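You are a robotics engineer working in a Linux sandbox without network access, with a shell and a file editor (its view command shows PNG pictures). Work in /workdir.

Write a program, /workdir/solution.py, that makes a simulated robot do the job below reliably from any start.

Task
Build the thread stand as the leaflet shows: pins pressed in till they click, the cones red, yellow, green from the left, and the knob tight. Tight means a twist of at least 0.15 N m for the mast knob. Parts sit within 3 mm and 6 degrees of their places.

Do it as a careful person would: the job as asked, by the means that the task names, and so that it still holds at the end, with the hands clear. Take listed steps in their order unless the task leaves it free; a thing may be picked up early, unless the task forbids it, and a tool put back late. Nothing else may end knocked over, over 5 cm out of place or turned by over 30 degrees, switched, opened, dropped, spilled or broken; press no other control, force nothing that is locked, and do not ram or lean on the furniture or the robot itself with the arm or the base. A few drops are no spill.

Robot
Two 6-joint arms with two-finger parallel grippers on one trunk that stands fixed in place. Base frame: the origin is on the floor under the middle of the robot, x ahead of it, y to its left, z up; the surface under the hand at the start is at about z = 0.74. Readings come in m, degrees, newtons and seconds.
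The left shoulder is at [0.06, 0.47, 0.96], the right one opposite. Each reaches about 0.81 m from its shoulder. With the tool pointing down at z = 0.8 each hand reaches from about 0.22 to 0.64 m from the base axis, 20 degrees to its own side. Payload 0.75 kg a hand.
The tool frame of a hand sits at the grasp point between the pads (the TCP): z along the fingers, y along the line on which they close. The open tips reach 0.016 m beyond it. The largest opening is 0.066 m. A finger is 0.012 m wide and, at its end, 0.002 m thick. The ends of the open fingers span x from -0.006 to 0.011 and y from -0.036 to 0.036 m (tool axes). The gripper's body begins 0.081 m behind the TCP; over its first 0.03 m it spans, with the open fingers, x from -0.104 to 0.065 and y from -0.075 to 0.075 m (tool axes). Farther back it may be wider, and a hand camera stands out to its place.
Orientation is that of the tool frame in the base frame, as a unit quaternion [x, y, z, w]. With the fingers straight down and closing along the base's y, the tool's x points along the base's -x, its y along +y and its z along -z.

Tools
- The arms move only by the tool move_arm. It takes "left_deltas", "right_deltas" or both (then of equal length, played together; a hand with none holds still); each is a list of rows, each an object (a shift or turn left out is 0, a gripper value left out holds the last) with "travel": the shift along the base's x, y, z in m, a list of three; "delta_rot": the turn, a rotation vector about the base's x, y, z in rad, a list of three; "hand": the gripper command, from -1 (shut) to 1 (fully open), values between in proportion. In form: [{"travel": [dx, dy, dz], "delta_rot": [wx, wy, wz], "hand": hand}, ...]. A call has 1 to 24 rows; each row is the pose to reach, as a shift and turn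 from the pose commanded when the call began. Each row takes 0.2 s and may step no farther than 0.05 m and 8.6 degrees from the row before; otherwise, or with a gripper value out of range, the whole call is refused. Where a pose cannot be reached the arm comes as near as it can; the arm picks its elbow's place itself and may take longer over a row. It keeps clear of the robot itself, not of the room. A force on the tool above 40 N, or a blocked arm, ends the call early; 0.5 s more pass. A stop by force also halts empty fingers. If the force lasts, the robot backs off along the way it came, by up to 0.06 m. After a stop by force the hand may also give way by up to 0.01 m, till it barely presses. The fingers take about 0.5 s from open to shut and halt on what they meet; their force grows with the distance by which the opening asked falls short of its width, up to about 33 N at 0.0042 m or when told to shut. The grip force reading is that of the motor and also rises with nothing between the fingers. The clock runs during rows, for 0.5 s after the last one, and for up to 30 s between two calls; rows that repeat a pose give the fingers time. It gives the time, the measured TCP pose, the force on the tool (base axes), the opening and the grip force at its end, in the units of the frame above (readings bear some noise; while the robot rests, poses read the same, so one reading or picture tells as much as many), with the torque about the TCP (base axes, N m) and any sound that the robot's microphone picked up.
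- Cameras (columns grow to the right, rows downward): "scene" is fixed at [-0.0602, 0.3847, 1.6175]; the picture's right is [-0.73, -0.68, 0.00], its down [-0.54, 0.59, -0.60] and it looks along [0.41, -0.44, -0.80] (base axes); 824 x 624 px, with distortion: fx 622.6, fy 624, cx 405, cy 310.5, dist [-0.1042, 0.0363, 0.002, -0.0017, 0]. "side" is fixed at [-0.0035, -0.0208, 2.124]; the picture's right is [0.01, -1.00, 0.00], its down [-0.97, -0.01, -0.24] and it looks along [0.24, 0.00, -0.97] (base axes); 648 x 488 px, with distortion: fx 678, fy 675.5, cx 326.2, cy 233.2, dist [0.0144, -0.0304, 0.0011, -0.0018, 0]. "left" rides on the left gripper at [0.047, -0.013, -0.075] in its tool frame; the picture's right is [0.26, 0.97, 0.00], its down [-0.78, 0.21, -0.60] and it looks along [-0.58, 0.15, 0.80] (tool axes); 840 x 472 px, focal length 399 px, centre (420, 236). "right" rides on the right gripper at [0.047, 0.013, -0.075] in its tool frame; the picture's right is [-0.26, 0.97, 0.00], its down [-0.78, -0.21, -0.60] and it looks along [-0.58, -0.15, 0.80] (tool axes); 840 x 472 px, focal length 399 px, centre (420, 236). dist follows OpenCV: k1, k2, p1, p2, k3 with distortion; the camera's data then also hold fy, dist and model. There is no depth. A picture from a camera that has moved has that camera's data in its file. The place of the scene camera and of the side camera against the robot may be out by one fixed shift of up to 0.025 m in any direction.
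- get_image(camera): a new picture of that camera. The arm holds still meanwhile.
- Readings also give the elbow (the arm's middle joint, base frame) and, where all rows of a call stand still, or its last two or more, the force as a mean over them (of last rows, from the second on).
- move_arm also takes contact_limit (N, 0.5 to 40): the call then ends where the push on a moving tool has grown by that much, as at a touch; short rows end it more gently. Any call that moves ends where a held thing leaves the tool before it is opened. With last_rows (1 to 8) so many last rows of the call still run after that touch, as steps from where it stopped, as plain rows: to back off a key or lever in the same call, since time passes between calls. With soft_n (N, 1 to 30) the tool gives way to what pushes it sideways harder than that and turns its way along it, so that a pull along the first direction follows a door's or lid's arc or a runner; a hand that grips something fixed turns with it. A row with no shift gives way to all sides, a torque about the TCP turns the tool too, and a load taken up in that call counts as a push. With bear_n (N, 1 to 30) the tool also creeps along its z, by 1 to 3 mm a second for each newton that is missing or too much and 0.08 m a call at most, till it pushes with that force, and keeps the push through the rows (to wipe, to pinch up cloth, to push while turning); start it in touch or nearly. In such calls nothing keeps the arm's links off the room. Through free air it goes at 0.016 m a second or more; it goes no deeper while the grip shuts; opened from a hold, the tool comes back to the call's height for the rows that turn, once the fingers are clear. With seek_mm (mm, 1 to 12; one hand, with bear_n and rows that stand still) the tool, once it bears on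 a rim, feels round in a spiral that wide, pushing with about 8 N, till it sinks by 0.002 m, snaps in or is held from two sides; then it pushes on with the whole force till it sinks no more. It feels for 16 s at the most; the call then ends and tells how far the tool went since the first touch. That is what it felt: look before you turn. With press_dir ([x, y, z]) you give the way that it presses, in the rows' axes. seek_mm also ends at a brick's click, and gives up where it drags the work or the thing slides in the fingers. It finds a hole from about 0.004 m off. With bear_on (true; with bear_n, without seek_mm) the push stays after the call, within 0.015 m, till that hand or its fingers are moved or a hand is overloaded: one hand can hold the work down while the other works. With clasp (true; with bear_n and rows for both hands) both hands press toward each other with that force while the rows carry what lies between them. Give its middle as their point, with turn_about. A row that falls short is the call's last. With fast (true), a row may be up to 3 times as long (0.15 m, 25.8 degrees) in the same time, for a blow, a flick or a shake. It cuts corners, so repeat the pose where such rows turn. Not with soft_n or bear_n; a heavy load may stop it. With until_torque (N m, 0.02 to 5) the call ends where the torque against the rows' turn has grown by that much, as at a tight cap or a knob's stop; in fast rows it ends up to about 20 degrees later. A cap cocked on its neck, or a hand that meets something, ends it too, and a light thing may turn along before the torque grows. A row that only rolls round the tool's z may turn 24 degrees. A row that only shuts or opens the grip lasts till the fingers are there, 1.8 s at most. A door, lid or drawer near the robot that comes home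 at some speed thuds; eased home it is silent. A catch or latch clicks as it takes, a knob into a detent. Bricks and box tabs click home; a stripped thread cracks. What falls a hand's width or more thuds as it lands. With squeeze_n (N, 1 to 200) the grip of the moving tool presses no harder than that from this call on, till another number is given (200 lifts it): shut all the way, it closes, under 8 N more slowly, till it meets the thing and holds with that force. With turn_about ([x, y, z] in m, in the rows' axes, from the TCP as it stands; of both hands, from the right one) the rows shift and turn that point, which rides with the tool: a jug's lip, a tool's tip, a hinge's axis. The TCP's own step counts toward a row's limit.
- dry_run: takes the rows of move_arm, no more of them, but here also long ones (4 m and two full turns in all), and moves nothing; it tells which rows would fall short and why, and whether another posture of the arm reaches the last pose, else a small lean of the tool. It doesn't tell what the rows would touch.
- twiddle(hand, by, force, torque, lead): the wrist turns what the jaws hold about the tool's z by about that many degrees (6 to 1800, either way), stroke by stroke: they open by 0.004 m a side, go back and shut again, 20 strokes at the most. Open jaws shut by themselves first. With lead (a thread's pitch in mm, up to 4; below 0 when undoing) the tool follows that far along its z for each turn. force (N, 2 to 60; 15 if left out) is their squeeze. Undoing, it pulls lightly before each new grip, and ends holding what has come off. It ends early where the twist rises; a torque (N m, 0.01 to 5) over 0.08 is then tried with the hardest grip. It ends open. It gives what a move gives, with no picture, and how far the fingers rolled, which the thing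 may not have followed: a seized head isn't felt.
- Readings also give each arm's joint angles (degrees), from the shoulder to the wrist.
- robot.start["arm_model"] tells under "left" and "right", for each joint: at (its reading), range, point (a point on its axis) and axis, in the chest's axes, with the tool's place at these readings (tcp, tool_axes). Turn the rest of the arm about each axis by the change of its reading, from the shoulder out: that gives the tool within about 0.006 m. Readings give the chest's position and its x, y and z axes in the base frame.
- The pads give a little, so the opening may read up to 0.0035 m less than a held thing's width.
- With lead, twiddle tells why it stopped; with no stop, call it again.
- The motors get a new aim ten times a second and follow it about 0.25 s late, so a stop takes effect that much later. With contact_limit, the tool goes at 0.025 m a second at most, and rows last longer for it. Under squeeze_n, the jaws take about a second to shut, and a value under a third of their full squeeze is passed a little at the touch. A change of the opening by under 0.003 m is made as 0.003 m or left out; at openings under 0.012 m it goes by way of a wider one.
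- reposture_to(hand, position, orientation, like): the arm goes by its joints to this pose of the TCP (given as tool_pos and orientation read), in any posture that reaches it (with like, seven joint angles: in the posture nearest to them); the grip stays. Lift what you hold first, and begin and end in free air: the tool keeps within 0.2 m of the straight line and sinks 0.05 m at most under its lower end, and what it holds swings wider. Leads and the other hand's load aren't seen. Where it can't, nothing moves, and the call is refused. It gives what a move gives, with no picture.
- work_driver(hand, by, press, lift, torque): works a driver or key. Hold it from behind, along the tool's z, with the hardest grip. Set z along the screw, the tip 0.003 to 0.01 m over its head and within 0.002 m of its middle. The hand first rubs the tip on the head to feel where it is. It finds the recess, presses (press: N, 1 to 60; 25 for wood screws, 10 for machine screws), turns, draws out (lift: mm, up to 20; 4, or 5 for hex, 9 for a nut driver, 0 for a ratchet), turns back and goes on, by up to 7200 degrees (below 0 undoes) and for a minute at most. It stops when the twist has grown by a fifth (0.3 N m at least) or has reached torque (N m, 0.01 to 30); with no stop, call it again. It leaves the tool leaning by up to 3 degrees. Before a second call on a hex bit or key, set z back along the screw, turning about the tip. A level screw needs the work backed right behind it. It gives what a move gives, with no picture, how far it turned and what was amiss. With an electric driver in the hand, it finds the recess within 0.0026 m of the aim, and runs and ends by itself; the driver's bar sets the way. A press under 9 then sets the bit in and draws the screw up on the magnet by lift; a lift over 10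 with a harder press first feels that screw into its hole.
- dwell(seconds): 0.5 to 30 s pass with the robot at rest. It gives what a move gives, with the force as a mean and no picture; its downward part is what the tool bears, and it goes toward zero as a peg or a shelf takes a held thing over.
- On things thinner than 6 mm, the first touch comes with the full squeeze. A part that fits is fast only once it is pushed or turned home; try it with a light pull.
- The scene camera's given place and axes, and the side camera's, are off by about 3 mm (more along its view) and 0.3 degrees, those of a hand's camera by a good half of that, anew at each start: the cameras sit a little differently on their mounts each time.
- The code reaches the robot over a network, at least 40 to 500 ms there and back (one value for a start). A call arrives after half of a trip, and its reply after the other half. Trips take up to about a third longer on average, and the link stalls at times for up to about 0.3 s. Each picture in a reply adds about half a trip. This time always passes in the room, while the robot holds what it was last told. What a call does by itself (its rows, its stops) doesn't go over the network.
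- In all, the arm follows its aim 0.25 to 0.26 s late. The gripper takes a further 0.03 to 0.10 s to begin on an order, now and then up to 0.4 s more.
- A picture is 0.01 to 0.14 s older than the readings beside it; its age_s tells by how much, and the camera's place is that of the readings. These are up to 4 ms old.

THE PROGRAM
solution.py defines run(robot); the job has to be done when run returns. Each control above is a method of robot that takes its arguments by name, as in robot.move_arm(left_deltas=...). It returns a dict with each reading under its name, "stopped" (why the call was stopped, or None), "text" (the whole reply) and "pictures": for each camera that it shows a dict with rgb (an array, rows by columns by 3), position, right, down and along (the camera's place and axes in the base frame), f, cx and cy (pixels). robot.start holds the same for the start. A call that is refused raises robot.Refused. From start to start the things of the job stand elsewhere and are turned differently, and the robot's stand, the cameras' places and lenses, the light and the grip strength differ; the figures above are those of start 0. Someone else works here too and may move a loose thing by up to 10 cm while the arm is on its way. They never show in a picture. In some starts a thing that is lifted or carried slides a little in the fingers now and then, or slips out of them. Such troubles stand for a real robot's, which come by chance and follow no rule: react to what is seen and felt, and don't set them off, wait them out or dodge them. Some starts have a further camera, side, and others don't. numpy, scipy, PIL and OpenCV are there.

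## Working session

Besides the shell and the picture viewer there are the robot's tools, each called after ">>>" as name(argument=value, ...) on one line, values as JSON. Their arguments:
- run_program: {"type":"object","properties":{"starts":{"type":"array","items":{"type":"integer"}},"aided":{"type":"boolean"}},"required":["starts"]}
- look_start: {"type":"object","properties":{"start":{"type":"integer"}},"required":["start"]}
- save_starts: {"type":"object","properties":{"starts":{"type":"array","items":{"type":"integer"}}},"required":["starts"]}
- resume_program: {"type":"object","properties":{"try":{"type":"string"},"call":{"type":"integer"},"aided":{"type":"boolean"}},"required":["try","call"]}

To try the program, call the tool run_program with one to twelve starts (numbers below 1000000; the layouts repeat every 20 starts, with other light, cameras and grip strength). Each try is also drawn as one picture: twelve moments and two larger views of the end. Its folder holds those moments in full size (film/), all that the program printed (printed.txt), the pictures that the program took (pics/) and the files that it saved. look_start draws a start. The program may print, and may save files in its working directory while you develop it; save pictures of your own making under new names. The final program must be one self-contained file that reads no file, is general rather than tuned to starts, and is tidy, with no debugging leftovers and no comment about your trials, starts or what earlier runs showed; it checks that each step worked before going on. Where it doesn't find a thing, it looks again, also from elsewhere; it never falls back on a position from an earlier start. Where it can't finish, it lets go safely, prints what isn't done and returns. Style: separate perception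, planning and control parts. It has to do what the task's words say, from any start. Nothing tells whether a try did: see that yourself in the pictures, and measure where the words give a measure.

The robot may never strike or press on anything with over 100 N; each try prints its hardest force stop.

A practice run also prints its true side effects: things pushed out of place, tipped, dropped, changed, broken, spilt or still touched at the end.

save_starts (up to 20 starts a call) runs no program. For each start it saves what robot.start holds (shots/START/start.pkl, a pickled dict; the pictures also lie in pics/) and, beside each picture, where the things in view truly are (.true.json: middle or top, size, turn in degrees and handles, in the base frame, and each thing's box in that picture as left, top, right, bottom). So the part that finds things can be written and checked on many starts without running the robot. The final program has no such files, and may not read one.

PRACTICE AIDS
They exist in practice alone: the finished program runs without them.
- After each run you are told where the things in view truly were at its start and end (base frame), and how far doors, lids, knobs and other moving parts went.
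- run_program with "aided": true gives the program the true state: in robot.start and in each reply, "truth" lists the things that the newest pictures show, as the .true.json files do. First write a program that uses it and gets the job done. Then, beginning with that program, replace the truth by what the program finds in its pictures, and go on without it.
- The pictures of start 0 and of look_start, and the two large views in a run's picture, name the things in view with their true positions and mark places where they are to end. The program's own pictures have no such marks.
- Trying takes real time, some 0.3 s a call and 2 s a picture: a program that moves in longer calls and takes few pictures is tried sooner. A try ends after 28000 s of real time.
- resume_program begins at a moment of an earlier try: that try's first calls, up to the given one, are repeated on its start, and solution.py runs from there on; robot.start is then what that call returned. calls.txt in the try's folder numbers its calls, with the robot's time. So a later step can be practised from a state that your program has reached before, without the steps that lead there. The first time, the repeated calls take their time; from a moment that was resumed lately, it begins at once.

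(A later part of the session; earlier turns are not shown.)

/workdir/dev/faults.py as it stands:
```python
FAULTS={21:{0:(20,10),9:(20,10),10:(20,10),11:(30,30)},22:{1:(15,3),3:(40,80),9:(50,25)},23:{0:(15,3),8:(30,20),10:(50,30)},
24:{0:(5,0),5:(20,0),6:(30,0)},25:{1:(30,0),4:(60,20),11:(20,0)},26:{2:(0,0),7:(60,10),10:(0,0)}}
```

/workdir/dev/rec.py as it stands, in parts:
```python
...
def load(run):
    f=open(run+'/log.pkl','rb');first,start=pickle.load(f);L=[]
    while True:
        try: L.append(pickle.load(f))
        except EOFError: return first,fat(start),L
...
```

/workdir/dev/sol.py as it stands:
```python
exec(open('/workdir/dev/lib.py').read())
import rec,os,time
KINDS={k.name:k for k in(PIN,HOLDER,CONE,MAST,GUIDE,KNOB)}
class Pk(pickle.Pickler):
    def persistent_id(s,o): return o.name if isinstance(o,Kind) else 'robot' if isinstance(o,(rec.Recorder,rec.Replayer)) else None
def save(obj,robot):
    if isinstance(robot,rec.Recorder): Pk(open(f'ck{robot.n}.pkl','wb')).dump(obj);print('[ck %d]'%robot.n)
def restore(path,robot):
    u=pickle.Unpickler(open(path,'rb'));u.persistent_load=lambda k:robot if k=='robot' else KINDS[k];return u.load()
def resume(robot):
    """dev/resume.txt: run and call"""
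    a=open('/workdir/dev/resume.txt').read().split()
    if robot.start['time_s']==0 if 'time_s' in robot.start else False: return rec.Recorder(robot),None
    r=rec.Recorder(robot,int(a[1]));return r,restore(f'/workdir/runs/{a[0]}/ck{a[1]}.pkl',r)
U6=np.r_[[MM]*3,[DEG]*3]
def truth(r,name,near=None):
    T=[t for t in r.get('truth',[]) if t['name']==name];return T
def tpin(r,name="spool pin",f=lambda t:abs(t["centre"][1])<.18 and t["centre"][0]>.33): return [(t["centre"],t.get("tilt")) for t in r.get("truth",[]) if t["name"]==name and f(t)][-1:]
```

```bash
cd /workdir; diff -r /tmp/src_048 src; cat dev/exp.py
```

```text
diff -r /tmp/src_048/40_planning.py src/40_planning.py
215c215,216
<     "cone": grasps([(0, 0, 78)], LEANING[:-3], 43, 20) + grasps([(0, 0, 62)], LEANING[-3:] + LYING, 46.5, 19),
---
>     "cone": (grasps([(0, 0, 78)], LEANING[:-3], 43, 20) + grasps([(0, 0, 62)], LEANING[-3:] + LYING, 46.5, 19)
>              + grasps([(0, 0, 36)], (90, 105, 120), 52, 14)),
diff -r /tmp/src_048/70_job.py src/70_job.py
12a13
>         self.goal = None                                  # the seat that it was last brought to
19a21,23
>     def is_at_goal(self, t):
>         return self.goal is not None and all(np.less(self.goal.misfit(t), [10 * MM, 12 * DEG]))
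> 
191a196,197
>             if part.has_strayed and part.goal:            # it may have dropped into place
>                 yield fit_near(views, kind, part.goal.nearest(part.last_pose), spread([1.5, 1.5, 4], 2))
204c210
<             """Whether the part would rest on something there, and not be in anything."""
---
>             """Whether the part would sit or rest on something there, and not be in anything."""
206c212,213
<             return (clearance(points, RESTS + others) < 3 * MM and clearance(points, others) > -4 * MM
---
>             rests = clearance(points, RESTS + others) < 3 * MM and clearance(points, others) > -4 * MM
>             return ((rests or part.is_at_goal(t))
240c247,248
<                 part.pose, part.depth = fit.pose, 0 if moved else part.depth
---
>                 part.depth = part.goal.depth if part.is_at_goal(fit.pose) else 0 if moved else part.depth
>                 part.pose = fit.pose
diff -r /tmp/src_048/80_steps.py src/80_steps.py
105a106
>     part.goal = seat
diff -r /tmp/src_048/90_run.py src/90_run.py
154a155
>     work.link.sounds.clear()
import sys;sys.path.insert(0,'/workdir/dev')
import sol
from sol import *
exec(open('/workdir/dev/faults.py').read())
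START=int(os.getcwd().split('start')[-1].split('_')[0]) if 'start' in os.getcwd() else -1
def inject():
    F=dict(FAULTS.get(START,{}));pick0=sol.pick
    def pick(work,t):
        pick0(work,t);f=F.pop(len(work.fitted),None)
        if f:
            h=t.hand;up,tilt=f;h.glide(shifted(h.tool,up*MM*Z))
            for sg in (1,-1,0):
                p=straight_path(h.arm,h.tool,swung(h.tool,carry(h.tool,PINCH),h.tool[:3,1]*sg*tilt*DEG))
                if p is not None: h.move(p);break
            h.set_fingers(FULL_OPENING);h.set_fingers(0);dbg('  FAULT',work.link.robot.n,work.link.sounds[-2:]);raise Stopped('injected drop')
    sol.pick=pick
SEAT_FAULTS={60:{k:'in' for k in(0,3,6,9,10,11)},61:{3:'over',6:'over',11:'over'},62:{1:'over',4:'over',7:'over',10:'over'},63:{5:'over',8:'over',9:'over'}}
def inject_at_seat():
    F=dict(SEAT_FAULTS.get(START,{}));enter0,perform0=sol.enter,sol.perform;now=[0]
    def perform(work,step): now[0]=len(work.fitted);return perform0(work,step)
    def enter(h,seat,*a,**k):
        f=F.pop(now[0],None)
        if f=='over': h.glide(shifted(seat.tool(h),(seat.depth+6*MM)*seat.axis))
        else: goal=enter0(h,seat,*a,**k)
        if not f: return goal
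        h.set_fingers(FULL_OPENING);h.back_off(40*MM);h.set_fingers(0);dbg('  FAULT',f,h.link.robot.n);raise Stopped('injected drop')
    sol.enter,sol.perform=enter,perform
def run(robot):
    inject();inject_at_seat()
    robot,w=resume(robot)
    if w is None: return sol.run(robot)
    w.link.robot=robot;w.link.reading={**w.link.reading,**robot.start}
    for p in w.parts: p.failures.clear()
    if open('/workdir/dev/resume.txt').read().startswith('048'):
        for h in w.hands: h.aim=h.command(h.q,0)
    try: regroup(w);build(w)
    except (Setback,DeadEnd) as e: print('END',e)
    stand_down(w)
```

```bash
cd /workdir; cat runs/055_start62/printed.txt | tail -40; tail -60 runs/055_start62/dbg.txt; sed -n 965,1030p runs/055_start62/calls.txt | cut -c1-200
```

```text
Setback: injected drop
Setback: injected drop
Setback: injected drop
Setback: injected drop
Not finished, as the thread guide cannot be found. Not fitted: thread guide, knob.
      lower 2.6 [ 2.53 -3.24 17.72] 3.4 ([0.406, -0.009, 0.834], 1, -43.0)
      lower 3.6 [ 0.92 -3.09 13.18] 1.5 ([0.405, -0.008, 0.83], 1, -43.0)
      lower 0.0 [0.11 0.42 7.64] 1.9 ([0.404, -0.005, 0.824], 1, -43.0)
      lower 0.0 [ 1.39 -0.96  5.16] 3.6 ([0.405, -0.006, 0.822], 1, -43.0)
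      lower 1.7 [ 1.41 -0.72  2.66] 1.7 ([0.405, -0.006, 0.819], 1, -43.0)
      lower 0.0 [ 1.29 -0.66  1.37] 5.6 ([0.405, -0.006, 0.818], 1, -43.0)
   sight green cone 0.85 150 [ 0.08 -0.41  0.89  1.11 -0.66  0.  ] [1, 1] s049
   seated [ 0.08 -0.41  0.89  1.11 -0.66  0.  ] mid [-0.11 -0.52] 862
STEP 9 mast 862 1375.7
  fetch mast right 0.14 0.04 [14.49 38.5  99.06 51.56 45.95 65.18] [ 42.8   48.67  55.58  55.25  47.71 -76.78] 
   sight mast 0.65 71 [ 0.34  0.78 -0.06  0.06  0.15 -0.43] [0] s050
   width 0.0132 hold err [-0.32 -0.87  0.5  -0.06 -0.02  0.01]
   sight mast 0.85 250 [ 2.27 -0.03  0.75  0.73 -0.92  1.06] [1, 1, 0] s051
    peck [0. 0. 0.] [ 0.22  0.15 33.47] -0.6
      lower 0.0 [-0.02  0.01 30.57] -0.8 ([0.466, 0.081, 0.898], 1, 89.0)
      lower 0.0 [-0.44  0.07 28.87] 1.0 ([0.466, 0.08, 0.896], 1, 89.0)
      lower 0.0 [-0.22 -0.07 26.94] -0.2 ([0.466, 0.08, 0.894], 1, 89.0)
      lower 0.0 [ 0.33  0.29 26.45] -0.7 ([0.466, 0.081, 0.893], 1, 89.0)
      lower 0.4 [ 0.79  0.6  24.54] 2.5 ([0.467, 0.081, 0.892], 1, 89.0)
      lower 0.0 [ 0.32  0.28 22.69] 0.4 ([0.466, 0.081, 0.89], 1, 89.0)
      lower 0.0 [ 0.2   0.25 20.55] 0.0 ([0.466, 0.081, 0.887], 1, 89.0)
      lower 0.0 [ 0.2   1.04 16.91] 1.0 ([0.466, 0.081, 0.884], 1, 89.0)
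      lower 0.0 [ 0.55  0.24 12.32] -0.2 ([0.466, 0.081, 0.879], 1, 89.0)
      lower 0.0 [0.37 0.31 8.06] -0.8 ([0.466, 0.081, 0.875], 1, 89.0)
      lower 0.0 [0.91 0.53 5.96] -0.3 ([0.466, 0.081, 0.873], 1, 89.0)
      lower 1.0 [0.76 0.31 1.5 ] 0.4 ([0.466, 0.081, 0.868], 1, 89.0)
      lower 0.0 [0.83 1.19 0.81] 4.8 ([0.466, 0.081, 0.868], 1, 89.0)
   sight mast 0.79 187 [ 0.16 -0.68  0.98 -0.75 -0.1   0.04] [1, 0] s052
   seated [ 0.16 -0.68  0.98 -0.75 -0.1   0.04] mid [-0.03  0.67] 915
STEP 10 thread guide 915 1463.4
  fetch thread guide right 4.77 0.0 [ 29.21  51.15  63.7    0.34  65.95 118.29] [ 40.39  41.39  85.32   0.17  53.78 -50.47] ('relay', array([   4., -256.,    0.]), array([0., 0., 1.]))
  fetch thread guide right 4.77 3.39 [ 17.8   37.9  110.85  74.77  44.91  44.5 ] [ 42.81  45.56  48.28  36.97  59.12 120.18] 
   sight thread guide 0.85 97 [-0.82 -0.12  0.19 -0.05 -0.03 -0.03] [0] s053
   width 0.0229 hold err [ 0.56  0.58 -1.13 -0.19 -0.11 -0.08]
   sight thread guide 0.79 344 [ 0.42  0.71  0.27  0.15 -0.55 -0.3 ] [1, 0, 0] s054
      lower 0.0 [-1.46  0.04 10.61] 1.1 ([0.396, -0.176, 0.765], 1, -90.0)
      lower 0.0 [-0.28 -0.57  7.11] 2.5 ([0.397, -0.176, 0.761], 1, -90.0)
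      lower 0.0 [-0.7  -0.63  3.3 ] 2.1 ([0.397, -0.176, 0.757], 2, -90.0)
      lower 0.0 [-0.15 -0.02  1.47] 4.0 ([0.397, -0.176, 0.755], 2, -90.0)
      lower 0.0 [-0.05  0.1   1.14] 5.8 ([0.397, -0.176, 0.755], 1, -90.0)
      lower 2.4 [0.11 0.17 1.07] 10.5 ([0.397, -0.176, 0.755], 1, -90.0)
   sight thread guide 0.87 233 [ 0.35  0.26 -0.68  0.07 -0.66 -0.34] [1, 1] s055
   sight thread guide 0.75 99 [-1.1  -0.36  0.34  0.13  0.25 -0.09] [0] s056
   width 0.0229 hold err [-0.69 -1.1   0.41  0.37 -0.04  0.45]
   sight thread guide 0.67 346 [ 0.47 -0.45  1.69  0.04 -0.75 -0.04] [0, 0, 0] s057
   sight mast 0.77 81 [-0.01  0.13  0.27 -0.01 -0.07 -0.01] [0, 0, 0] s058
  FAULT over 977
  SETBACK 977 injected drop
      try 0.66 668 [ 17.84 125.94  27.78] -6.573447675812846 False
      try 0.66 663 [ 17.88 125.8   27.77] -6.700168478018805 False
      try 0.68 622 [ 17.84 125.96  27.79] -6.559840572493779 False
   identify thread guide []
      try 0.66 796 [ 17.31 126.31  28.49] -6.016544171881827 False
      try 0.92 329 [ 17.78 126.29  27.69] -6.097384559591686 False
      try 0.91 254 [ 17.67 126.34  27.89] -6.0478049815244175 False
   identify thread guide []
      try 0.68 999 [ 17.38 126.28  28.35] -6.145723447818853 False
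      try 0.88 740 [ 17.74 126.41  28.05] -5.935638679531691 False
      try 0.88 740 [ 17.74 126.41  28.05] -5.935743959421771 False
   identify thread guide []
965 1568.2 s move_arm
966 1572.7 s move_arm
967 1573.7 s move_arm
968 1577.3 s move_arm
969 1577.4 s get_image
970 1583.2 s move_arm
971 1586.0 s move_arm
972 1586.0 s get_image
973 1586.3 s get_image
974 1592.6 s move_arm
975 1593.8 s move_arm
976 1595.8 s move_arm
977 1597.2 s move_arm
978 1598.2 s move_arm
979 1600.4 s move_arm
980 1601.4 s move_arm
981 1602.4 s move_arm
982 1604.0 s move_arm
983 1605.7 s move_arm
984 1609.5 s move_arm
985 1613.0 s move_arm
986 1613.1 s get_image
987 1615.7 s move_arm
988 1615.8 s get_image
989 1618.6 s move_arm
990 1618.6 s get_image
991 1622.0 s move_arm
992 1622.0 s get_image
993 1625.1 s move_arm
994 1625.2 s get_image
995 1627.8 s move_arm
996 1627.9 s get_image
997 1630.9 s move_arm
998 1631.0 s get_image
999 1633.7 s move_arm
1000 1633.8 s get_image
1001 1636.3 s move_arm
1002 1639.8 s move_arm
1003 1639.8 s get_image
1004 1642.3 s move_arm
1005 1642.3 s get_image
1006 1645.3 s move_arm
1007 1645.4 s get_image
1008 1648.6 s move_arm
1009 1648.7 s get_image
1010 1651.5 s move_arm
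1011 1651.6 s get_image
1012 1654.3 s move_arm
1013 1654.4 s get_image
1014 1657.9 s move_arm
1015 1658.0 s get_image
1016 1661.0 s move_arm
1017 1661.1 s get_image
1018 1693.8 s move_arm
1019 1697.8 s move_arm
1020 1697.9 s get_image
1021 1700.5 s move_arm
1022 1700.6 s get_image
1023 1703.9 s move_arm
1024 1704.0 s get_image
1025 1707.2 s move_arm
1026 1707.3 s get_image
1027 1710.5 s move_arm
1028 1710.6 s get_image
1029 1714.4 s move_arm
1030 1714.5 s get_image
```

View /workdir/runs/055_start62/film.png

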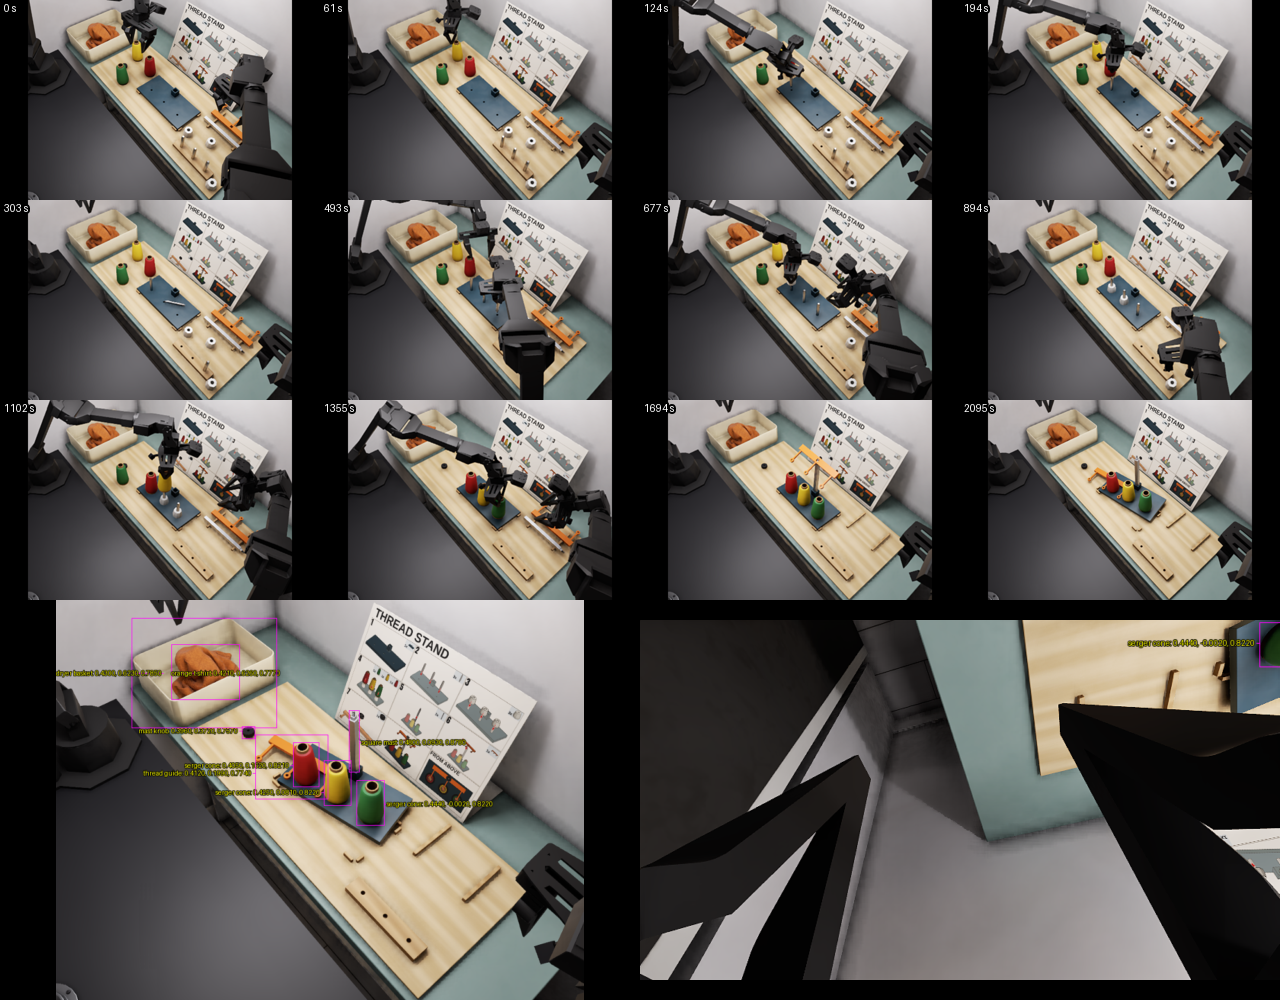

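```bash
cd /workdir; sed -n 1030,1160p runs/055_start62/calls.txt | cut -c1-200 | tr '\n' ';'; ls runs/055_start62/pics | tail -70 | tr '\n' ' '; cat dev/lg.py; cat src/70_job.py
```

```text
1030 1714.5 s get_image;1031 1717.6 s move_arm;1032 1717.7 s get_image;1033 1720.9 s move_arm;1034 1721.0 s get_image;1035 1723.5 s move_arm;1036 1726.8 s move_arm;1037 1726.9 s get_image;1038 1729.5 s move_arm;1039 1729.6 s get_image;1040 1732.7 s move_arm;1041 1732.7 s get_image;1042 1736.1 s move_arm;1043 1736.2 s get_image;1044 1739.6 s move_arm;1045 1739.7 s get_image;1046 1743.4 s move_arm;1047 1743.5 s get_image;1048 1748.0 s move_arm;1049 1748.1 s get_image;1050 1752.6 s move_arm;1051 1752.7 s get_image;1052 1785.3 s move_arm;1053 1788.4 s move_arm;1054 1788.5 s get_image;1055 1790.9 s move_arm;1056 1791.0 s get_image;1057 1794.7 s move_arm;1058 1794.8 s get_image;1059 1799.6 s move_arm;1060 1799.7 s get_image;1061 1805.3 s move_arm;1062 1805.4 s get_image;1063 1810.2 s move_arm;1064 1810.3 s get_image;1065 1815.5 s move_arm;1066 1815.6 s get_image;1067 1820.6 s move_arm;1068 1820.7 s get_image;1069 1824.7 s move_arm;1070 1828.2 s move_arm;1071 1828.3 s get_image;1072 1830.7 s move_arm;1073 1830.8 s get_image;1074 1835.4 s move_arm;1075 1835.5 s get_image;1076 1839.9 s move_arm;1077 1839.9 s get_image;1078 1845.2 s move_arm;1079 1845.3 s get_image;1080 1851.3 s move_arm;1081 1853.3 s move_arm;1082 1853.4 s get_image;1083 1859.4 s move_arm;1084 1862.6 s move_arm;1085 1862.7 s get_image;1086 1868.5 s move_arm;1087 1872.5 s move_arm;1088 1872.6 s get_image;1089 1908.0 s move_arm;1090 1909.6 s move_arm;1091 1912.5 s move_arm;1092 1912.7 s get_image;1093 1914.0 s move_arm;1094 1914.1 s get_image;1095 1917.1 s move_arm;1096 1917.2 s get_image;1097 1919.8 s move_arm;1098 1919.9 s get_image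;1099 1922.4 s move_arm;1100 1922.4 s get_image;1101 1925.1 s move_arm;1102 1925.1 s get_image;1103 1927.8 s move_arm;1104 1927.9 s get_image;1105 1930.5 s move_arm;1106 1930.6 s get_image;1107 1933.0 s move_arm;1108 1936.2 s move_arm;1109 1936.3 s get_image;1110 1938.0 s move_arm;1111 1938.0 s get_image;1112 1941.2 s move_arm;1113 1941.2 s get_image;1114 1943.8 s move_arm;1115 1943.9 s get_image;1116 1946.5 s move_arm;1117 1946.6 s get_image;1118 1949.1 s move_arm;1119 1949.2 s get_image;1120 1951.9 s move_arm;1121 1951.9 s get_image;1122 1954.6 s move_arm;1123 1954.7 s get_image;1124 1987.1 s move_arm;1125 1990.2 s move_arm;1126 1990.3 s get_image;1127 1993.1 s move_arm;1128 1993.2 s get_image;1129 1996.9 s move_arm;1130 1997.0 s get_image;1131 2002.8 s move_arm;1132 2002.9 s get_image;1133 2008.7 s move_arm;1134 2008.8 s get_image;1135 2013.4 s move_arm;1136 2013.5 s get_image;1137 2017.8 s move_arm;1138 2017.8 s get_image;1139 2021.6 s move_arm;1140 2021.7 s get_image;1141 2024.7 s move_arm;1142 2028.2 s move_arm;1143 2028.3 s get_image;1144 2031.0 s move_arm;1145 2031.0 s get_image;1146 2034.8 s move_arm;1147 2034.9 s get_image;1148 2040.7 s move_arm;1149 2040.8 s get_image;1150 2044.9 s move_arm;1151 2045.0 s get_image;1152 2049.5 s move_arm;1153 2049.6 s get_image;1154 2053.6 s move_arm;1155 2053.7 s get_image;1156 2057.5 s move_arm;1157 2057.5 s get_image;1158 2088.6 s move_arm;1159 2089.6 s move_arm;1160 2090.6 s move_arm;732_left.json 732_left.png 745_left.json 745_left.png 747_left.json 747_left.png 749_left.json 749_left.png 751_left.json 751_left.png 753_left.json 753_left.png 755_left.json 755_left.png 758_right.json 758_right.png 760_right.json 760_right.png 762_right.json 762_right.png 764_right.json 764_right.png 766_right.json 766_right.png 769_right.json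 769_right.png 773_left.json 773_left.png 786_right.json 786_right.png 789_right.json 789_right.png 790_left.json 790_left.png 839_left.json 839_left.png 840_right.json 840_right.png 845_left.json 845_left.png 859_right.json 859_right.png 862_right.json 862_right.png 863_left.json 863_left.png 920_left.json 920_left.png 921_right.json 921_right.png 926_right.json 926_right.png 940_left.json 940_left.png 945_left.json 945_left.png 946_right.json 946_right.png 974_left.json 974_left.png 975_right.json 975_right.png 981_right.json 981_right.png 996_left.json 996_left.png 998_left.json 998_left.png 999_right.json 999_right.png import sys;sys.path.insert(0,'/workdir/dev')
from sol import *
first,start,L=rec.load(sys.argv[1]);hand=sys.argv[2];name=sys.argv[3] if len(sys.argv)>3 else 'spool pin'
for n,nm,a,r in L:
    if nm=='get_image': 
        print(n,nm,a,tpin(r,name));continue
    print(n,len(a.get(hand+'_deltas',[])),round(r['time_s'],1),r[hand+'_tool_pos'],r.get(hand+'_mean force',r[hand+'_wrist_force']),r[hand+'_width'],r['stopped'] or '',tpin(r,name))


# ==================================================================================================
# The workplace: where things are, kept up to date by looking
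# ==================================================================================================

class Part:
    def __init__(self, kind, colour):
        self.kind, self.colour = kind, colour
        self.name = f"{colour} {kind.name}" if kind is CONE else kind.name
        self.pose, self.last_pose = None, None            # while its place is not known, and before that
        self.depth = 0                                    # by which it sits in or on something
        self.goal = None                                  # the seat that it was last brought to
        self.home = None                                  # the seat that it is fitted on
        self.may_be_swapped = False                       # end for end, if it was found lying
        self.failures = Counter()                         # for each hand and grasp

    def lose(self):
        self.pose, self.last_pose = None, self.pose

    def is_at_goal(self, t):
        return self.goal is not None and all(np.less(self.goal.misfit(t), [10 * MM, 12 * DEG]))

    @property
    def has_strayed(self):
        return self.last_pose is not None

    @property
    def seat(self):
        return Seat(None, self.pose, self.depth, self.kind.repeat)

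    @property
    def place(self):
        return self.pose[:3, 3]

    @property
    def solids(self):
        return [] if self.pose is None else placed(self.kind.solids, self.pose)


class Workplace:
    """Both hands, and what has been learnt about the arms and the things on the board."""

    REST = np.radians([15, -25, 105, 0, 95, 15])
    UNSURVEYED = [box([-0.3, -0.5, 0], [0.3, 0.5, 0.12])]

    def __init__(self, robot):
        self.link = Link(robot)
        chains = {name: Chain(robot.start, name) for name in SIDES}
        mounts = {name: find_mount(View(robot.start["pictures"][name]), side, robot.start[f"{name}_width"])
                  for name, side in SIDES.items()}
        self.calibration = Calibration(chains, mounts, pose([0.4, 0, BOARD_HEIGHT]))
        self.hands = [Hand(self.link, Arm(name, self.calibration)) for name in SIDES]
        self.parts = ([Part(CONE, colour) for colour in ("red", "yellow", "green")]
                      + [Part(GUIDE, "orange"), Part(MAST, "grey")] + [Part(HOLDER, "white") for _ in HOLES]
                      + [Part(KNOB, "dark")] + [Part(PIN, "grey") for _ in HOLES])
        self.fitted = []

    def loose(self, kind, colour=None):
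        return [part for part in self.parts
                if part.kind is kind and colour in (None, part.colour) and part not in self.fitted]

    def other(self, hand):
        return next(other for other in self.hands if other is not hand)

    def fixtures(self):
        return FIXTURES + placed(SURROUNDINGS, self.calibration.frame("left"))

    def things(self, *without):
        """The solids of all that is on the board or in a hand."""
        for hand in self.hands:
            if hand.load:
                hand.load.pose = hand.tool @ hand.hold
        return self.fixtures() + [s for part in self.parts if part not in without for s in part.solids]

    def obstacles(self, hand):
        other = self.other(hand)
        unsure = self.UNSURVEYED if any(part.pose is None for part in self.parts) else []
        return self.things(hand.load) + unsure + gripper_solids(other.tool, other.opening)

    def travel(self, hand, q):
        """Takes a hand to a posture, by way of its rest or by an odd detour if there is no plainer way."""
        points, solids = hand.points(), self.obstacles(hand)
        for detours, stops in product((PLAIN_DETOURS, ODD_DETOURS), ([hand.q, q], [hand.q, self.REST, q])):
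            legs = [clear_path(hand.arm, *ends, points, solids, detours) for ends in zip(stops, stops[1:])]
            if all(leg is not None for leg in legs):
                break
        for leg in legs:
            hand.move(leg, (28 if hand.load else 42) * MM)

    def reach(self, hand, tool):
        q = hand.arm.joints(tool, 0.7)
        if q is None:
            raise Setback(f"the {hand.name} arm cannot reach its goal")
        self.travel(hand, q)

    def rest(self, hand):
        if np.abs(hand.q - self.REST).max() > 8 * DEG:
            self.travel(hand, self.REST)

    # ---- pictures ----

    def snap(self, hand):
        """A picture from a hand, with the camera's expected pose and that pose's covariance."""
        view, other = View(self.link.picture(hand.name)), self.other(hand)
        view.pose, covariance = self.calibration.camera(hand.name, hand.q, view)
        hide_fingers(view, view.pose @ inverse(hand.arm.mount), hand.opening)
        hide_fingers(view, other.tool, other.opening, 3)
        view.arm_screens = [box(*corners, other.tool) for corners in GRIPPER_BOXES]
        return view, covariance

    def look(self, hand):
        """A picture from a hand; it refines the calibration if it shows enough of the landmarks."""
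        view, covariance = self.snap(hand)
        view.screens = view.arm_screens + [swollen(solid, 2 * MM) for solid in self.things()[len(FIXTURES):]]
        fit = find_camera(view, covariance)
        view.is_placed = fit.found > max(0.7 * fit.expected, 30)
        if view.is_placed:
            self.calibration.add(hand.name, hand.q, view, fit)
            view.pose = self.calibration.camera(hand.name, hand.q, view)[0]
        return view

    def screened(self, views, part):
        """Some views, set up so that all but one part hides what lies behind it."""
        screens = [swollen(solid, -0.5 * MM * is_low(solid)) for solid in self.things(part)]
        for view in views:
            view.screens = view.arm_screens + screens
        return views

    def vantages(self, hand, point, distance, **options):
        return vantages(hand.arm, point, distance, hand.points(), self.obstacles(hand), **options)

    # ---- the first look round ----

    def find_stand(self):
        """Looks over the bench from high up till the base plate shows, and tells which hand saw it."""
        for y in (0.05, -0.1, 0.2):
            for hand in self.hands:
                self.rest(self.other(hand))
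                choice = self.vantages(hand, np.array([0, y * SIDES[hand.name], 0]), 0.33, tilts=(0, 15))
                self.travel(hand, min(choice, key=lambda v: hand.arm.strain(v.q) + norm(v.q[3:6:2]) / 4).q)
                stand = find_plate(self.snap(hand)[0])
                if stand is not None:
                    self.calibration.first_stand = self.calibration.first_stand @ stand
                    return hand
        raise Setback("the base plate is nowhere to be seen")

    def calibrate(self, hand):
        """Looks at the plate from the postures that teach most about the arm's errors."""
        self.rest(self.other(hand))
        choice = [v for distance in (0.24, 0.31) for v in self.vantages(hand, PLATE_TOP * Z, distance)]
        good = 0

        def merit(v):
            doubt = np.linalg.slogdet(self.calibration.camera(hand.name, v.q)[1])[1]
            worth = doubt if good else -2 * norm(v.q[3:6:2])              # the first one with a straight wrist
            return worth - 2 * hand.arm.strain(v.q) - norm(v.q - hand.q) / 2

        for _ in range(14):
            best = max(choice, key=merit)
            choice = [v for v in choice if v is not best]
            self.travel(hand, best.q)
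            good += self.look(hand).is_placed
            if good == 5:
                return
        raise Setback(f"the {hand.name} camera cannot make out the base plate")

    def sweep(self, hand, aims, swing):
        """Pictures of some places on the board, taken by turns from a little left and right."""
        def cost(v, bearing):
            upright = v.tool @ pose(rotation=DOWN)
            return hand.arm.strain(v.q) + abs(wrapped(heading(upright) - bearing)) + 2 * lean(upright)

        self.rest(self.other(hand))
        views = []
        for i, aim in enumerate(aims):
            bearing = hand.arm.outward(aim) + swing * (-1) ** i
            choice = self.vantages(hand, aim, 0.29, tilts=(-15, 0, 15, 30))
            if choice:
                self.travel(hand, min(choice, key=lambda v: cost(v, bearing)).q)
                views.append(self.look(hand))
        return views

    def identify(self, views, part):
        """The fit of a part among the things in some views that are not accounted for, or None."""
        kind, others = part.kind, [s for other in self.parts for s in other.solids]
        twins = [s for other in self.parts if other.kind is kind for s in other.solids]
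        body = np.vstack([surface_points(solid, 10 * MM) for solid in kind.solids])
        sure = 0.82 if part.has_strayed else 0.72
        self.screened(views, part)
        fits, resting = [], []

        def attempts():
            if part.has_strayed:
                yield fit_near(views, kind, part.last_pose, spread(2, 2))
            if part.has_strayed and part.goal:            # it may have dropped into place
                yield fit_near(views, kind, part.goal.nearest(part.last_pose), spread([1.5, 1.5, 4], 2))
            for hole in RACK_HOLES if kind is PIN else []:
                yield fit_resting(views, kind, pose(hole), 2)
            for stance in stances(kind, part.colour):
                for guess in spot(views, kind, stance, 7):
                    resting.append(fit_resting(views, kind, guess))
                    yield resting[-1]
            if part.has_strayed:
                likeliest = [fit.pose for fit in sorted(resting, key=match, reverse=True)[:4]]
                leaning = (fit_leaning(views, kind, t) for t in [part.last_pose] + likeliest)
                yield from (fit for fit in leaning if fit.expected > 110)

        def is_possible(t):
            """Whether the part would sit or rest on something there, and not be in anything."""
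            points, centre = carry(t, body), middle(kind, t)[None]
            rests = clearance(points, RESTS + others) < 3 * MM and clearance(points, others) > -4 * MM
            return ((rests or part.is_at_goal(t))
                    and clearance(centre, RESTS + twins) > 2 * MM and clearance(centre, [LEAFLET]) > 18 * MM)

        for fit in attempts():
            dbg("      try", round(match(fit), 2), fit.expected, middle(kind, fit.pose) / MM, clearance(carry(fit.pose, body), others) / MM, is_possible(fit.pose)) if match(fit) > 0.62 and part.has_strayed else 0  # DEBUG
            if is_possible(fit.pose):
                fits.append(fit)
                if match(fit) > sure:
                    break
        dbg("   identify", part.name, [(round(match(f), 2), round(lean(f.pose) / DEG), int(f.expected)) for f in fits if match(f) > 0.5]) if len(fits) > 1 else 0  # DEBUG
        return max((fit for fit in fits if match(fit) > 0.62), key=match, default=None)

    def recheck(self, views, part):
        """Measures a part anew if some views show its place, and gives it up for lost if it is not there."""
        fit = fit_near(self.screened(views, part), part.kind, part.pose, RESTING)
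        dbg("   recheck", part.name, round(match(fit), 2), fit.expected, gap(fit.pose, part.pose) / TWIST_UNITS) if match(fit) < 0.7 or norm(gap(fit.pose, part.pose)[:3]) > 2 * MM else 0  # DEBUG
        if match(fit) > 0.6:
            part.pose = fit.pose
        elif fit.expected > 60:
            part.lose()

    def recognise(self, views):
        """Finds in some views the parts whose places are not known, or no longer hold."""
        held = [hand.load for hand in self.hands]
        dump_survey(self, views)  # DEBUG
        for part in self.parts:
            if part.pose is not None and part not in self.fitted + held:
                self.recheck(views, part)
        for view in views:
            view.mask(view.taken, surface_points(BEFORE_BOARD, 50 * MM), 0)
        for part in sorted(self.parts, key=lambda part: part.pose is None):
            fit = self.identify(views, part) if part.pose is None else None
            if fit:
                moved = not part.has_strayed or norm(gap(fit.pose, part.last_pose)[:3]) > 8 * MM
                part.depth = part.goal.depth if part.is_at_goal(fit.pose) else 0 if moved else part.depth
                part.pose = fit.pose
                part.may_be_swapped = part.kind is PIN and is_oblong(PIN, fit.pose)
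                dbg("   found", part.name, round(match(fit), 2), part.place / MM, lean(fit.pose) / DEG, show(views, part.kind, fit.pose)) if part.last_pose is not None else 0  # DEBUG
            for view, solid in product(views, part.solids):
                view.mask(view.taken, surface_points(solid, 50 * MM), 2)

    def survey(self):
        """Looks over the board, from other sides again if need be, till all parts have been found."""
        spots = [(-0.07, 0.19), (0.08, 0.2), (0.08, 0.33), (-0.07, 0.32)]
        if any(part.has_strayed for part in self.parts):
            spots = [(0.08, 0.06), (-0.07, 0.05)] + spots
        for swing in np.radians([20, -45, 70, -10, 45]):
            lost = [part.last_pose[:3, 3] for part in self.parts if part.pose is None and part.has_strayed]
            aloft, views = [place for place in lost if place[2] > CONE_HEIGHT], []
            for hand in self.hands:
                side = SIDES[hand.name]
                aims = 2 * aloft + [np.array([x, side * y, 0.02]) for x, y in spots]
                views += self.sweep(hand, aims, side * swing)
            self.recognise(views)
            missing = [part.name for part in self.parts if part.pose is None]
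            if not missing:
                return
        raise DeadEnd(f"the {', '.join(missing)} cannot be found")

    def begin(self):
        first = self.find_stand()
        self.calibrate(first)
        self.calibrate(self.other(first))
        self.survey()
```

```bash
cd /workdir; cat src/90_run.py; cat dev/rec.py
```

```text
# ==================================================================================================
# The job
# ==================================================================================================

ATTEMPTS = 10
EASY = 1.2                                # the cost of a transfer that needs no second thought
CONE_ASIDE = 2 * MM                       # how much of its play on the holder a cone may use up

# One of some parts is `put` on a seat. If it needs it, it is then made fast there by `fasten`;
# till then it may stand `proud` of its place.
Step = namedtuple("Step", "kind colour seat put fasten proud", defaults=[None, 0])


def leaflet(fitted):
    """The leaflet's steps in their order; each is made up from the parts fitted before it."""
    for hole in HOLES:
        yield Step(PIN, None, Seat(None, pose(hole - PEG_LENGTH * Z), PEG_LENGTH, 0), wedge_in, click_in, 5 * MM)
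    over_pins = [Seat(pin, pose(PEG_LENGTH * Z), PIN_LENGTH - PEG_LENGTH, 0) for pin in fitted[:3]]
    for seat in over_pins:
        yield Step(HOLDER, None, seat, slide_on)
    for seat, colour in zip(over_pins, ("red", "yellow", "green")):
        yield Step(CONE, colour, seat, slide_on)
    in_socket = Seat(None, pose([*SOCKET[:2], PLATE_TOP]), SOCKET[2] - PLATE_TOP, np.pi / 2)
    yield Step(MAST, None, in_socket, slide_on)
    mast, stud = next(part for part in fitted if part.kind is MAST), MAST_LENGTH - MAST_SHOULDER
    square = turn(-Z * heading(in_socket.nearest(mast.pose)))
    yield Step(GUIDE, None, Seat(mast, pose(MAST_SHOULDER * Z, square), stud, 2 * np.pi), slide_on)
    on_guide = Seat(mast, pose((MAST_SHOULDER + GUIDE_HEIGHT) * Z), stud - GUIDE_HEIGHT, 0)
    yield Step(KNOB, None, on_guide, slide_on, screw_tight, 6 * MM)


def is_put(part, step):
    distance, angle = step.seat.misfit(part.pose)
    if part.kind is CONE and norm((middle(CONE, part.pose) - step.seat.place)[:2]) > CONE_ASIDE:
        return False
    return distance < 3.5 * MM + step.proud and angle < (12 if step.fasten else 5.5) * DEG


def choose(work, parts, seat, without=()):
    """The best route by which to bring one of some parts to a seat, or None."""
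    best, shoulders = None, [hand.arm.shoulder for hand in work.hands]
    for relays in range(3):
        for part in parts:
            solids = work.things(part, *without)
            stops = free_sites(part, solids, shoulders) if relays else []
            best = plan_route(work.hands, part, Site(part.seat, solids), Site(seat, solids),
                              best.cost if best else np.inf, stops, relays) or best
        if best and (relays or best.cost < EASY):
            [dbg("  fetch", t.part.name, t.hand.name, round(best.cost, 2), round(t.grasp.cost, 2), t.hand.arm.joints(t.pick) / DEG, t.hand.arm.joints(t.place) / DEG, "" if t.seat is seat else ("relay", t.seat.place / MM, t.seat.pose[:3, 2])) for t in best.transfers]  # DEBUG
            break
    return best


def make_room(work, part, seat):
    """A route that takes the nearest loose thing away, if such things keep a part from its seat, or None."""
    centre = middle(part.kind, part.pose)
    elbow_room = placed([cylinder(0.13, 4 * MM, 6 * MM)], pose(centre * [1, 1, 0]))
    apart = {other: distances(centre[None], other.solids)[0] for other in work.parts
             if other is not part and other not in work.fitted}
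    near = sorted((other for other in apart if apart[other] < 0.12), key=apart.get)
    for other in near if near and choose(work, [part], seat, near) else []:
        solids = work.things(other)
        source = Site(other.seat, solids)
        for site in free_sites(other, solids + elbow_room, [other.place]):
            route = plan_direct(work.hands, other, source, site, 2.5)
            if route:
                dbg("  make room", other.name, round(route.cost, 2), other.place / MM, site.seat.place / MM)  # DEBUG
                return route
    return None


def next_route(work, parts, seat):
    """Chooses what to move next; a part that has fallen on the plate goes before the others."""
    fallen = [part for part in parts if ground(part.place) == PLATE_TOP]
    route = choose(work, fallen, seat) or choose(work, parts, seat) or make_room(work, parts[0], seat)
    if route is None:
        parts[0].lose()                                   # so that it is measured anew
        raise Setback(f"no hand can bring the {parts[0].name} to its place")
    return route


def deliver(work, parts, step):
    """Puts one of some parts on its seat, by way of stops on the board if that is surer."""
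    for _ in range(4):
        for transfer in next_route(work, parts, step.seat).transfers:
            hand, part, seat = transfer.hand, transfer.part, transfer.seat
            part.failures[hand.name, id(transfer.grasp)] += 1             # till it has worked
            pick(work, transfer)
            bring(work, hand, seat, transfer.place)
            (step.put if seat is step.seat else set_down)(work, hand, seat)
            if seat is not step.seat or is_put(part, step):
                part.failures[hand.name, id(transfer.grasp)] -= 1
            if seat is step.seat:
                return


def placing(work, hand, seat):
    """The best tool pose for a hand's load at a seat, as it now lies in the fingers, or None."""
    tools = [t @ inverse(hand.hold) for t in seat.poses()]
    return best_posture(hand.arm, tools, seat.moves, hand.grasp.opening, work.things(hand.load)).tool


def put_away(work, hand):
    """Sets a hand's load down where it was taken from, or on a free place, or else just as it was taken."""
    part = hand.load
    seats = [site.seat for site in free_sites(part, work.things(part), [part.place])]
    for seat in [hand.origin] * (hand.origin.depth == 0) + seats:
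        tool = placing(work, hand, seat)
        if tool is not None:
            break
    else:
        seat, hand.hold = hand.origin, hand.first_hold
        tool = seat.pose @ inverse(hand.hold)
    work.reach(hand, seat.raised(tool))
    set_down(work, hand, seat)


def carry_on(work, hand, step, once_more):
    """Tries once more to put a hand's load on its seat, or else puts it away to take it anew."""
    tool = placing(work, hand, step.seat) if once_more else None
    if tool is None:
        return put_away(work, hand)
    bring(work, hand, step.seat, tool)
    step.put(work, hand, step.seat)


def withdraw(work, hand):
    """Draws a hand back from whatever it is close to, with its load if it still has that."""
    if hand.load:
        hand.set_fingers(0, SQUEEZE.get(hand.load.kind.name, 200))
        if not hand.grips(hand.grasp):
            hand.load.lose()
            hand.load = None
    if not hand.load:
        hand.set_fingers(np.clip(hand.opening + 14 * MM, 26 * MM, FULL_OPENING))
    if clearance(carry(hand.tool, hand.points()), work.obstacles(hand)) < 12 * MM:
        hand.back_off(LIFT if hand.load else 50 * MM)
    if not hand.load:
        hand.set_fingers(FULL_OPENING)


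def regroup(work):
    """After a setback, draws the hands back and looks for whatever has got lost."""
    for hand in work.hands:
        withdraw(work, hand)
    if any(part.pose is None for part in work.parts):
        work.survey()


def perform(work, step):
    """Does one step of the leaflet, trying again after setbacks, and returns the part fitted."""
    parts = work.loose(step.kind, step.colour)
    work.link.sounds.clear()
    for attempt in range(ATTEMPTS):
        try:
            if attempt:
                regroup(work)
            for hand in work.hands:
                if hand.load:
                    carry_on(work, hand, step, hand.load in parts and attempt % 3 != 0)
            if not any(is_put(part, step) for part in parts):
                deliver(work, parts, step)
            part = min(parts, key=lambda part: norm(part.place - step.seat.place))
            dbg("   seated", gap(part.pose, step.seat.nearest(part.pose)) / TWIST_UNITS, "mid", (middle(part.kind, part.pose) - step.seat.place)[:2] / MM, getattr(work.link.robot, "n", ""))  # DEBUG
            if not is_put(part, step):
                distance, angle = step.seat.misfit(part.pose)
                raise Setback(f"the {part.name} is {distance / MM:.1f} mm and {angle / DEG:.0f} degrees off")
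            part.home = step.seat
            if step.fasten:
                step.fasten(work, part, step.seat)
            return part
        except (Setback, ValueError) as setback:
            print(f"Setback: {setback}")
            dbg("  SETBACK", getattr(work.link.robot, "n", ""), setback)  # DEBUG
    raise DeadEnd(f"the {parts[0].name} could not be fitted")


def build(work):
    for step in islice(leaflet(work.fitted), len(work.fitted), None):
        dbg("STEP", len(work.fitted), step.kind.name, getattr(work.link.robot, "n", ""), work.link.reading["time_s"])  # DEBUG
        checkpoint(work)  # DEBUG
        work.fitted.append(perform(work, step))


def stand_down(work):
    """Leaves both hands empty and at rest, as far as that can be done."""
    for action, hand in product((withdraw, put_away, Workplace.rest), work.hands):
        try:
            if hand.load or action is not put_away:
                action(work, hand)
        except (Setback, ValueError) as trouble:
            print(f"While standing down: {trouble}")


def run(robot):
    work = Workplace(robot)
    try:
        work.begin()
        build(work)
        print("The thread stand is built.")
    except (DeadEnd, Setback, ValueError) as trouble:
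        missing = [part.name for part in work.parts if part not in work.fitted]
        print(f"Not finished, as {trouble}. Not fitted: {', '.join(missing)}.")
    finally:
        stand_down(work)
"""Development only: records calls, replays them offline, keeps checkpoints."""
import pickle,os,glob,json,time
import numpy as np,cv2
class Refused(Exception): pass
def slim(r):
    r=dict(r)
    if r.get('pictures'): r['pictures']={c:{**p,'rgb':cv2.imencode('.png',p['rgb'],[cv2.IMWRITE_PNG_COMPRESSION,1])[1]} for c,p in r['pictures'].items()}
    return r
def fat(r):
    r=dict(r)
    if r.get('pictures'): r['pictures']={c:{**p,'rgb':cv2.imdecode(p['rgb'],1)} for c,p in r['pictures'].items()}
    return r
class Recorder:
    def __init__(s,robot,first=0):
        s.r=robot;s.start=robot.start;s.Refused=robot.Refused;s.n=first;s.f=open('log.pkl','wb');pickle.dump((first,slim(s.start)),s.f)
    def __getattr__(s,name):
        def call(**a):
            r=getattr(s.r,name)(**a);s.n+=1;pickle.dump((s.n,name,a,slim(r)),s.f);s.f.flush();s.last=r;return r
        return call
def load(run):
    f=open(run+'/log.pkl','rb');first,start=pickle.load(f);L=[]
    while True:
        try: L.append(pickle.load(f))
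        except EOFError: return first,fat(start),L
class End(BaseException): pass
class Replayer:
    Refused=Refused
    def __init__(s,run,at=None):
        first,s.start,s.L=load(run);s.n=first if at is None else at;s.L={c[0]:c for c in s.L}
    def __getattr__(s,name):
        def call(**a):
            s.n+=1
            if s.n not in s.L: raise End('log ends')
            _,nm,b,r=s.L[s.n]
            if nm!=name or a.keys()!=b.keys(): raise End(f'diverged at {s.n}: {name} {list(a)} vs {nm} {list(b)}')
            s.last=fat(r);return s.last
        return call
```

```bash
cd /workdir; cat > /tmp/q.py <<'E'
import sys;sys.path.insert(0,'/workdir/dev')
import rec,numpy as np
first,start,L=rec.load('runs/055_start62')
prev={}
for n,nm,a,r in L:
    if n<970: continue
    T=r.get('truth') or []
    s=''
    for t in T:
        if t.get('name') in('thread guide','square mast'):
            s+=' '+t['name'][:8]+str([t.get(k) for k in('middle','top','turn') if k in t])
    if nm=='get_image' and s or r.get('stopped'): print(n,nm,a if nm=='get_image' else list(a),r['left_tool_pos'],r['right_tool_pos'],r.get('stopped'),s)
print(T[:2])
E
python /tmp/q.py | cut -c1-260
```

```text
Traceback (most recent call last):
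  File "/tmp/q.py", line 12, in <module>
    if nm=='get_image' and s or r.get('stopped'): print(n,nm,a if nm=='get_image' else list(a),r['left_tool_pos'],r['right_tool_pos'],r.get('stopped'),s)
                                                                                               ~^^^^^^^^^^^^^^^^^
KeyError: 'left_tool_pos'
```

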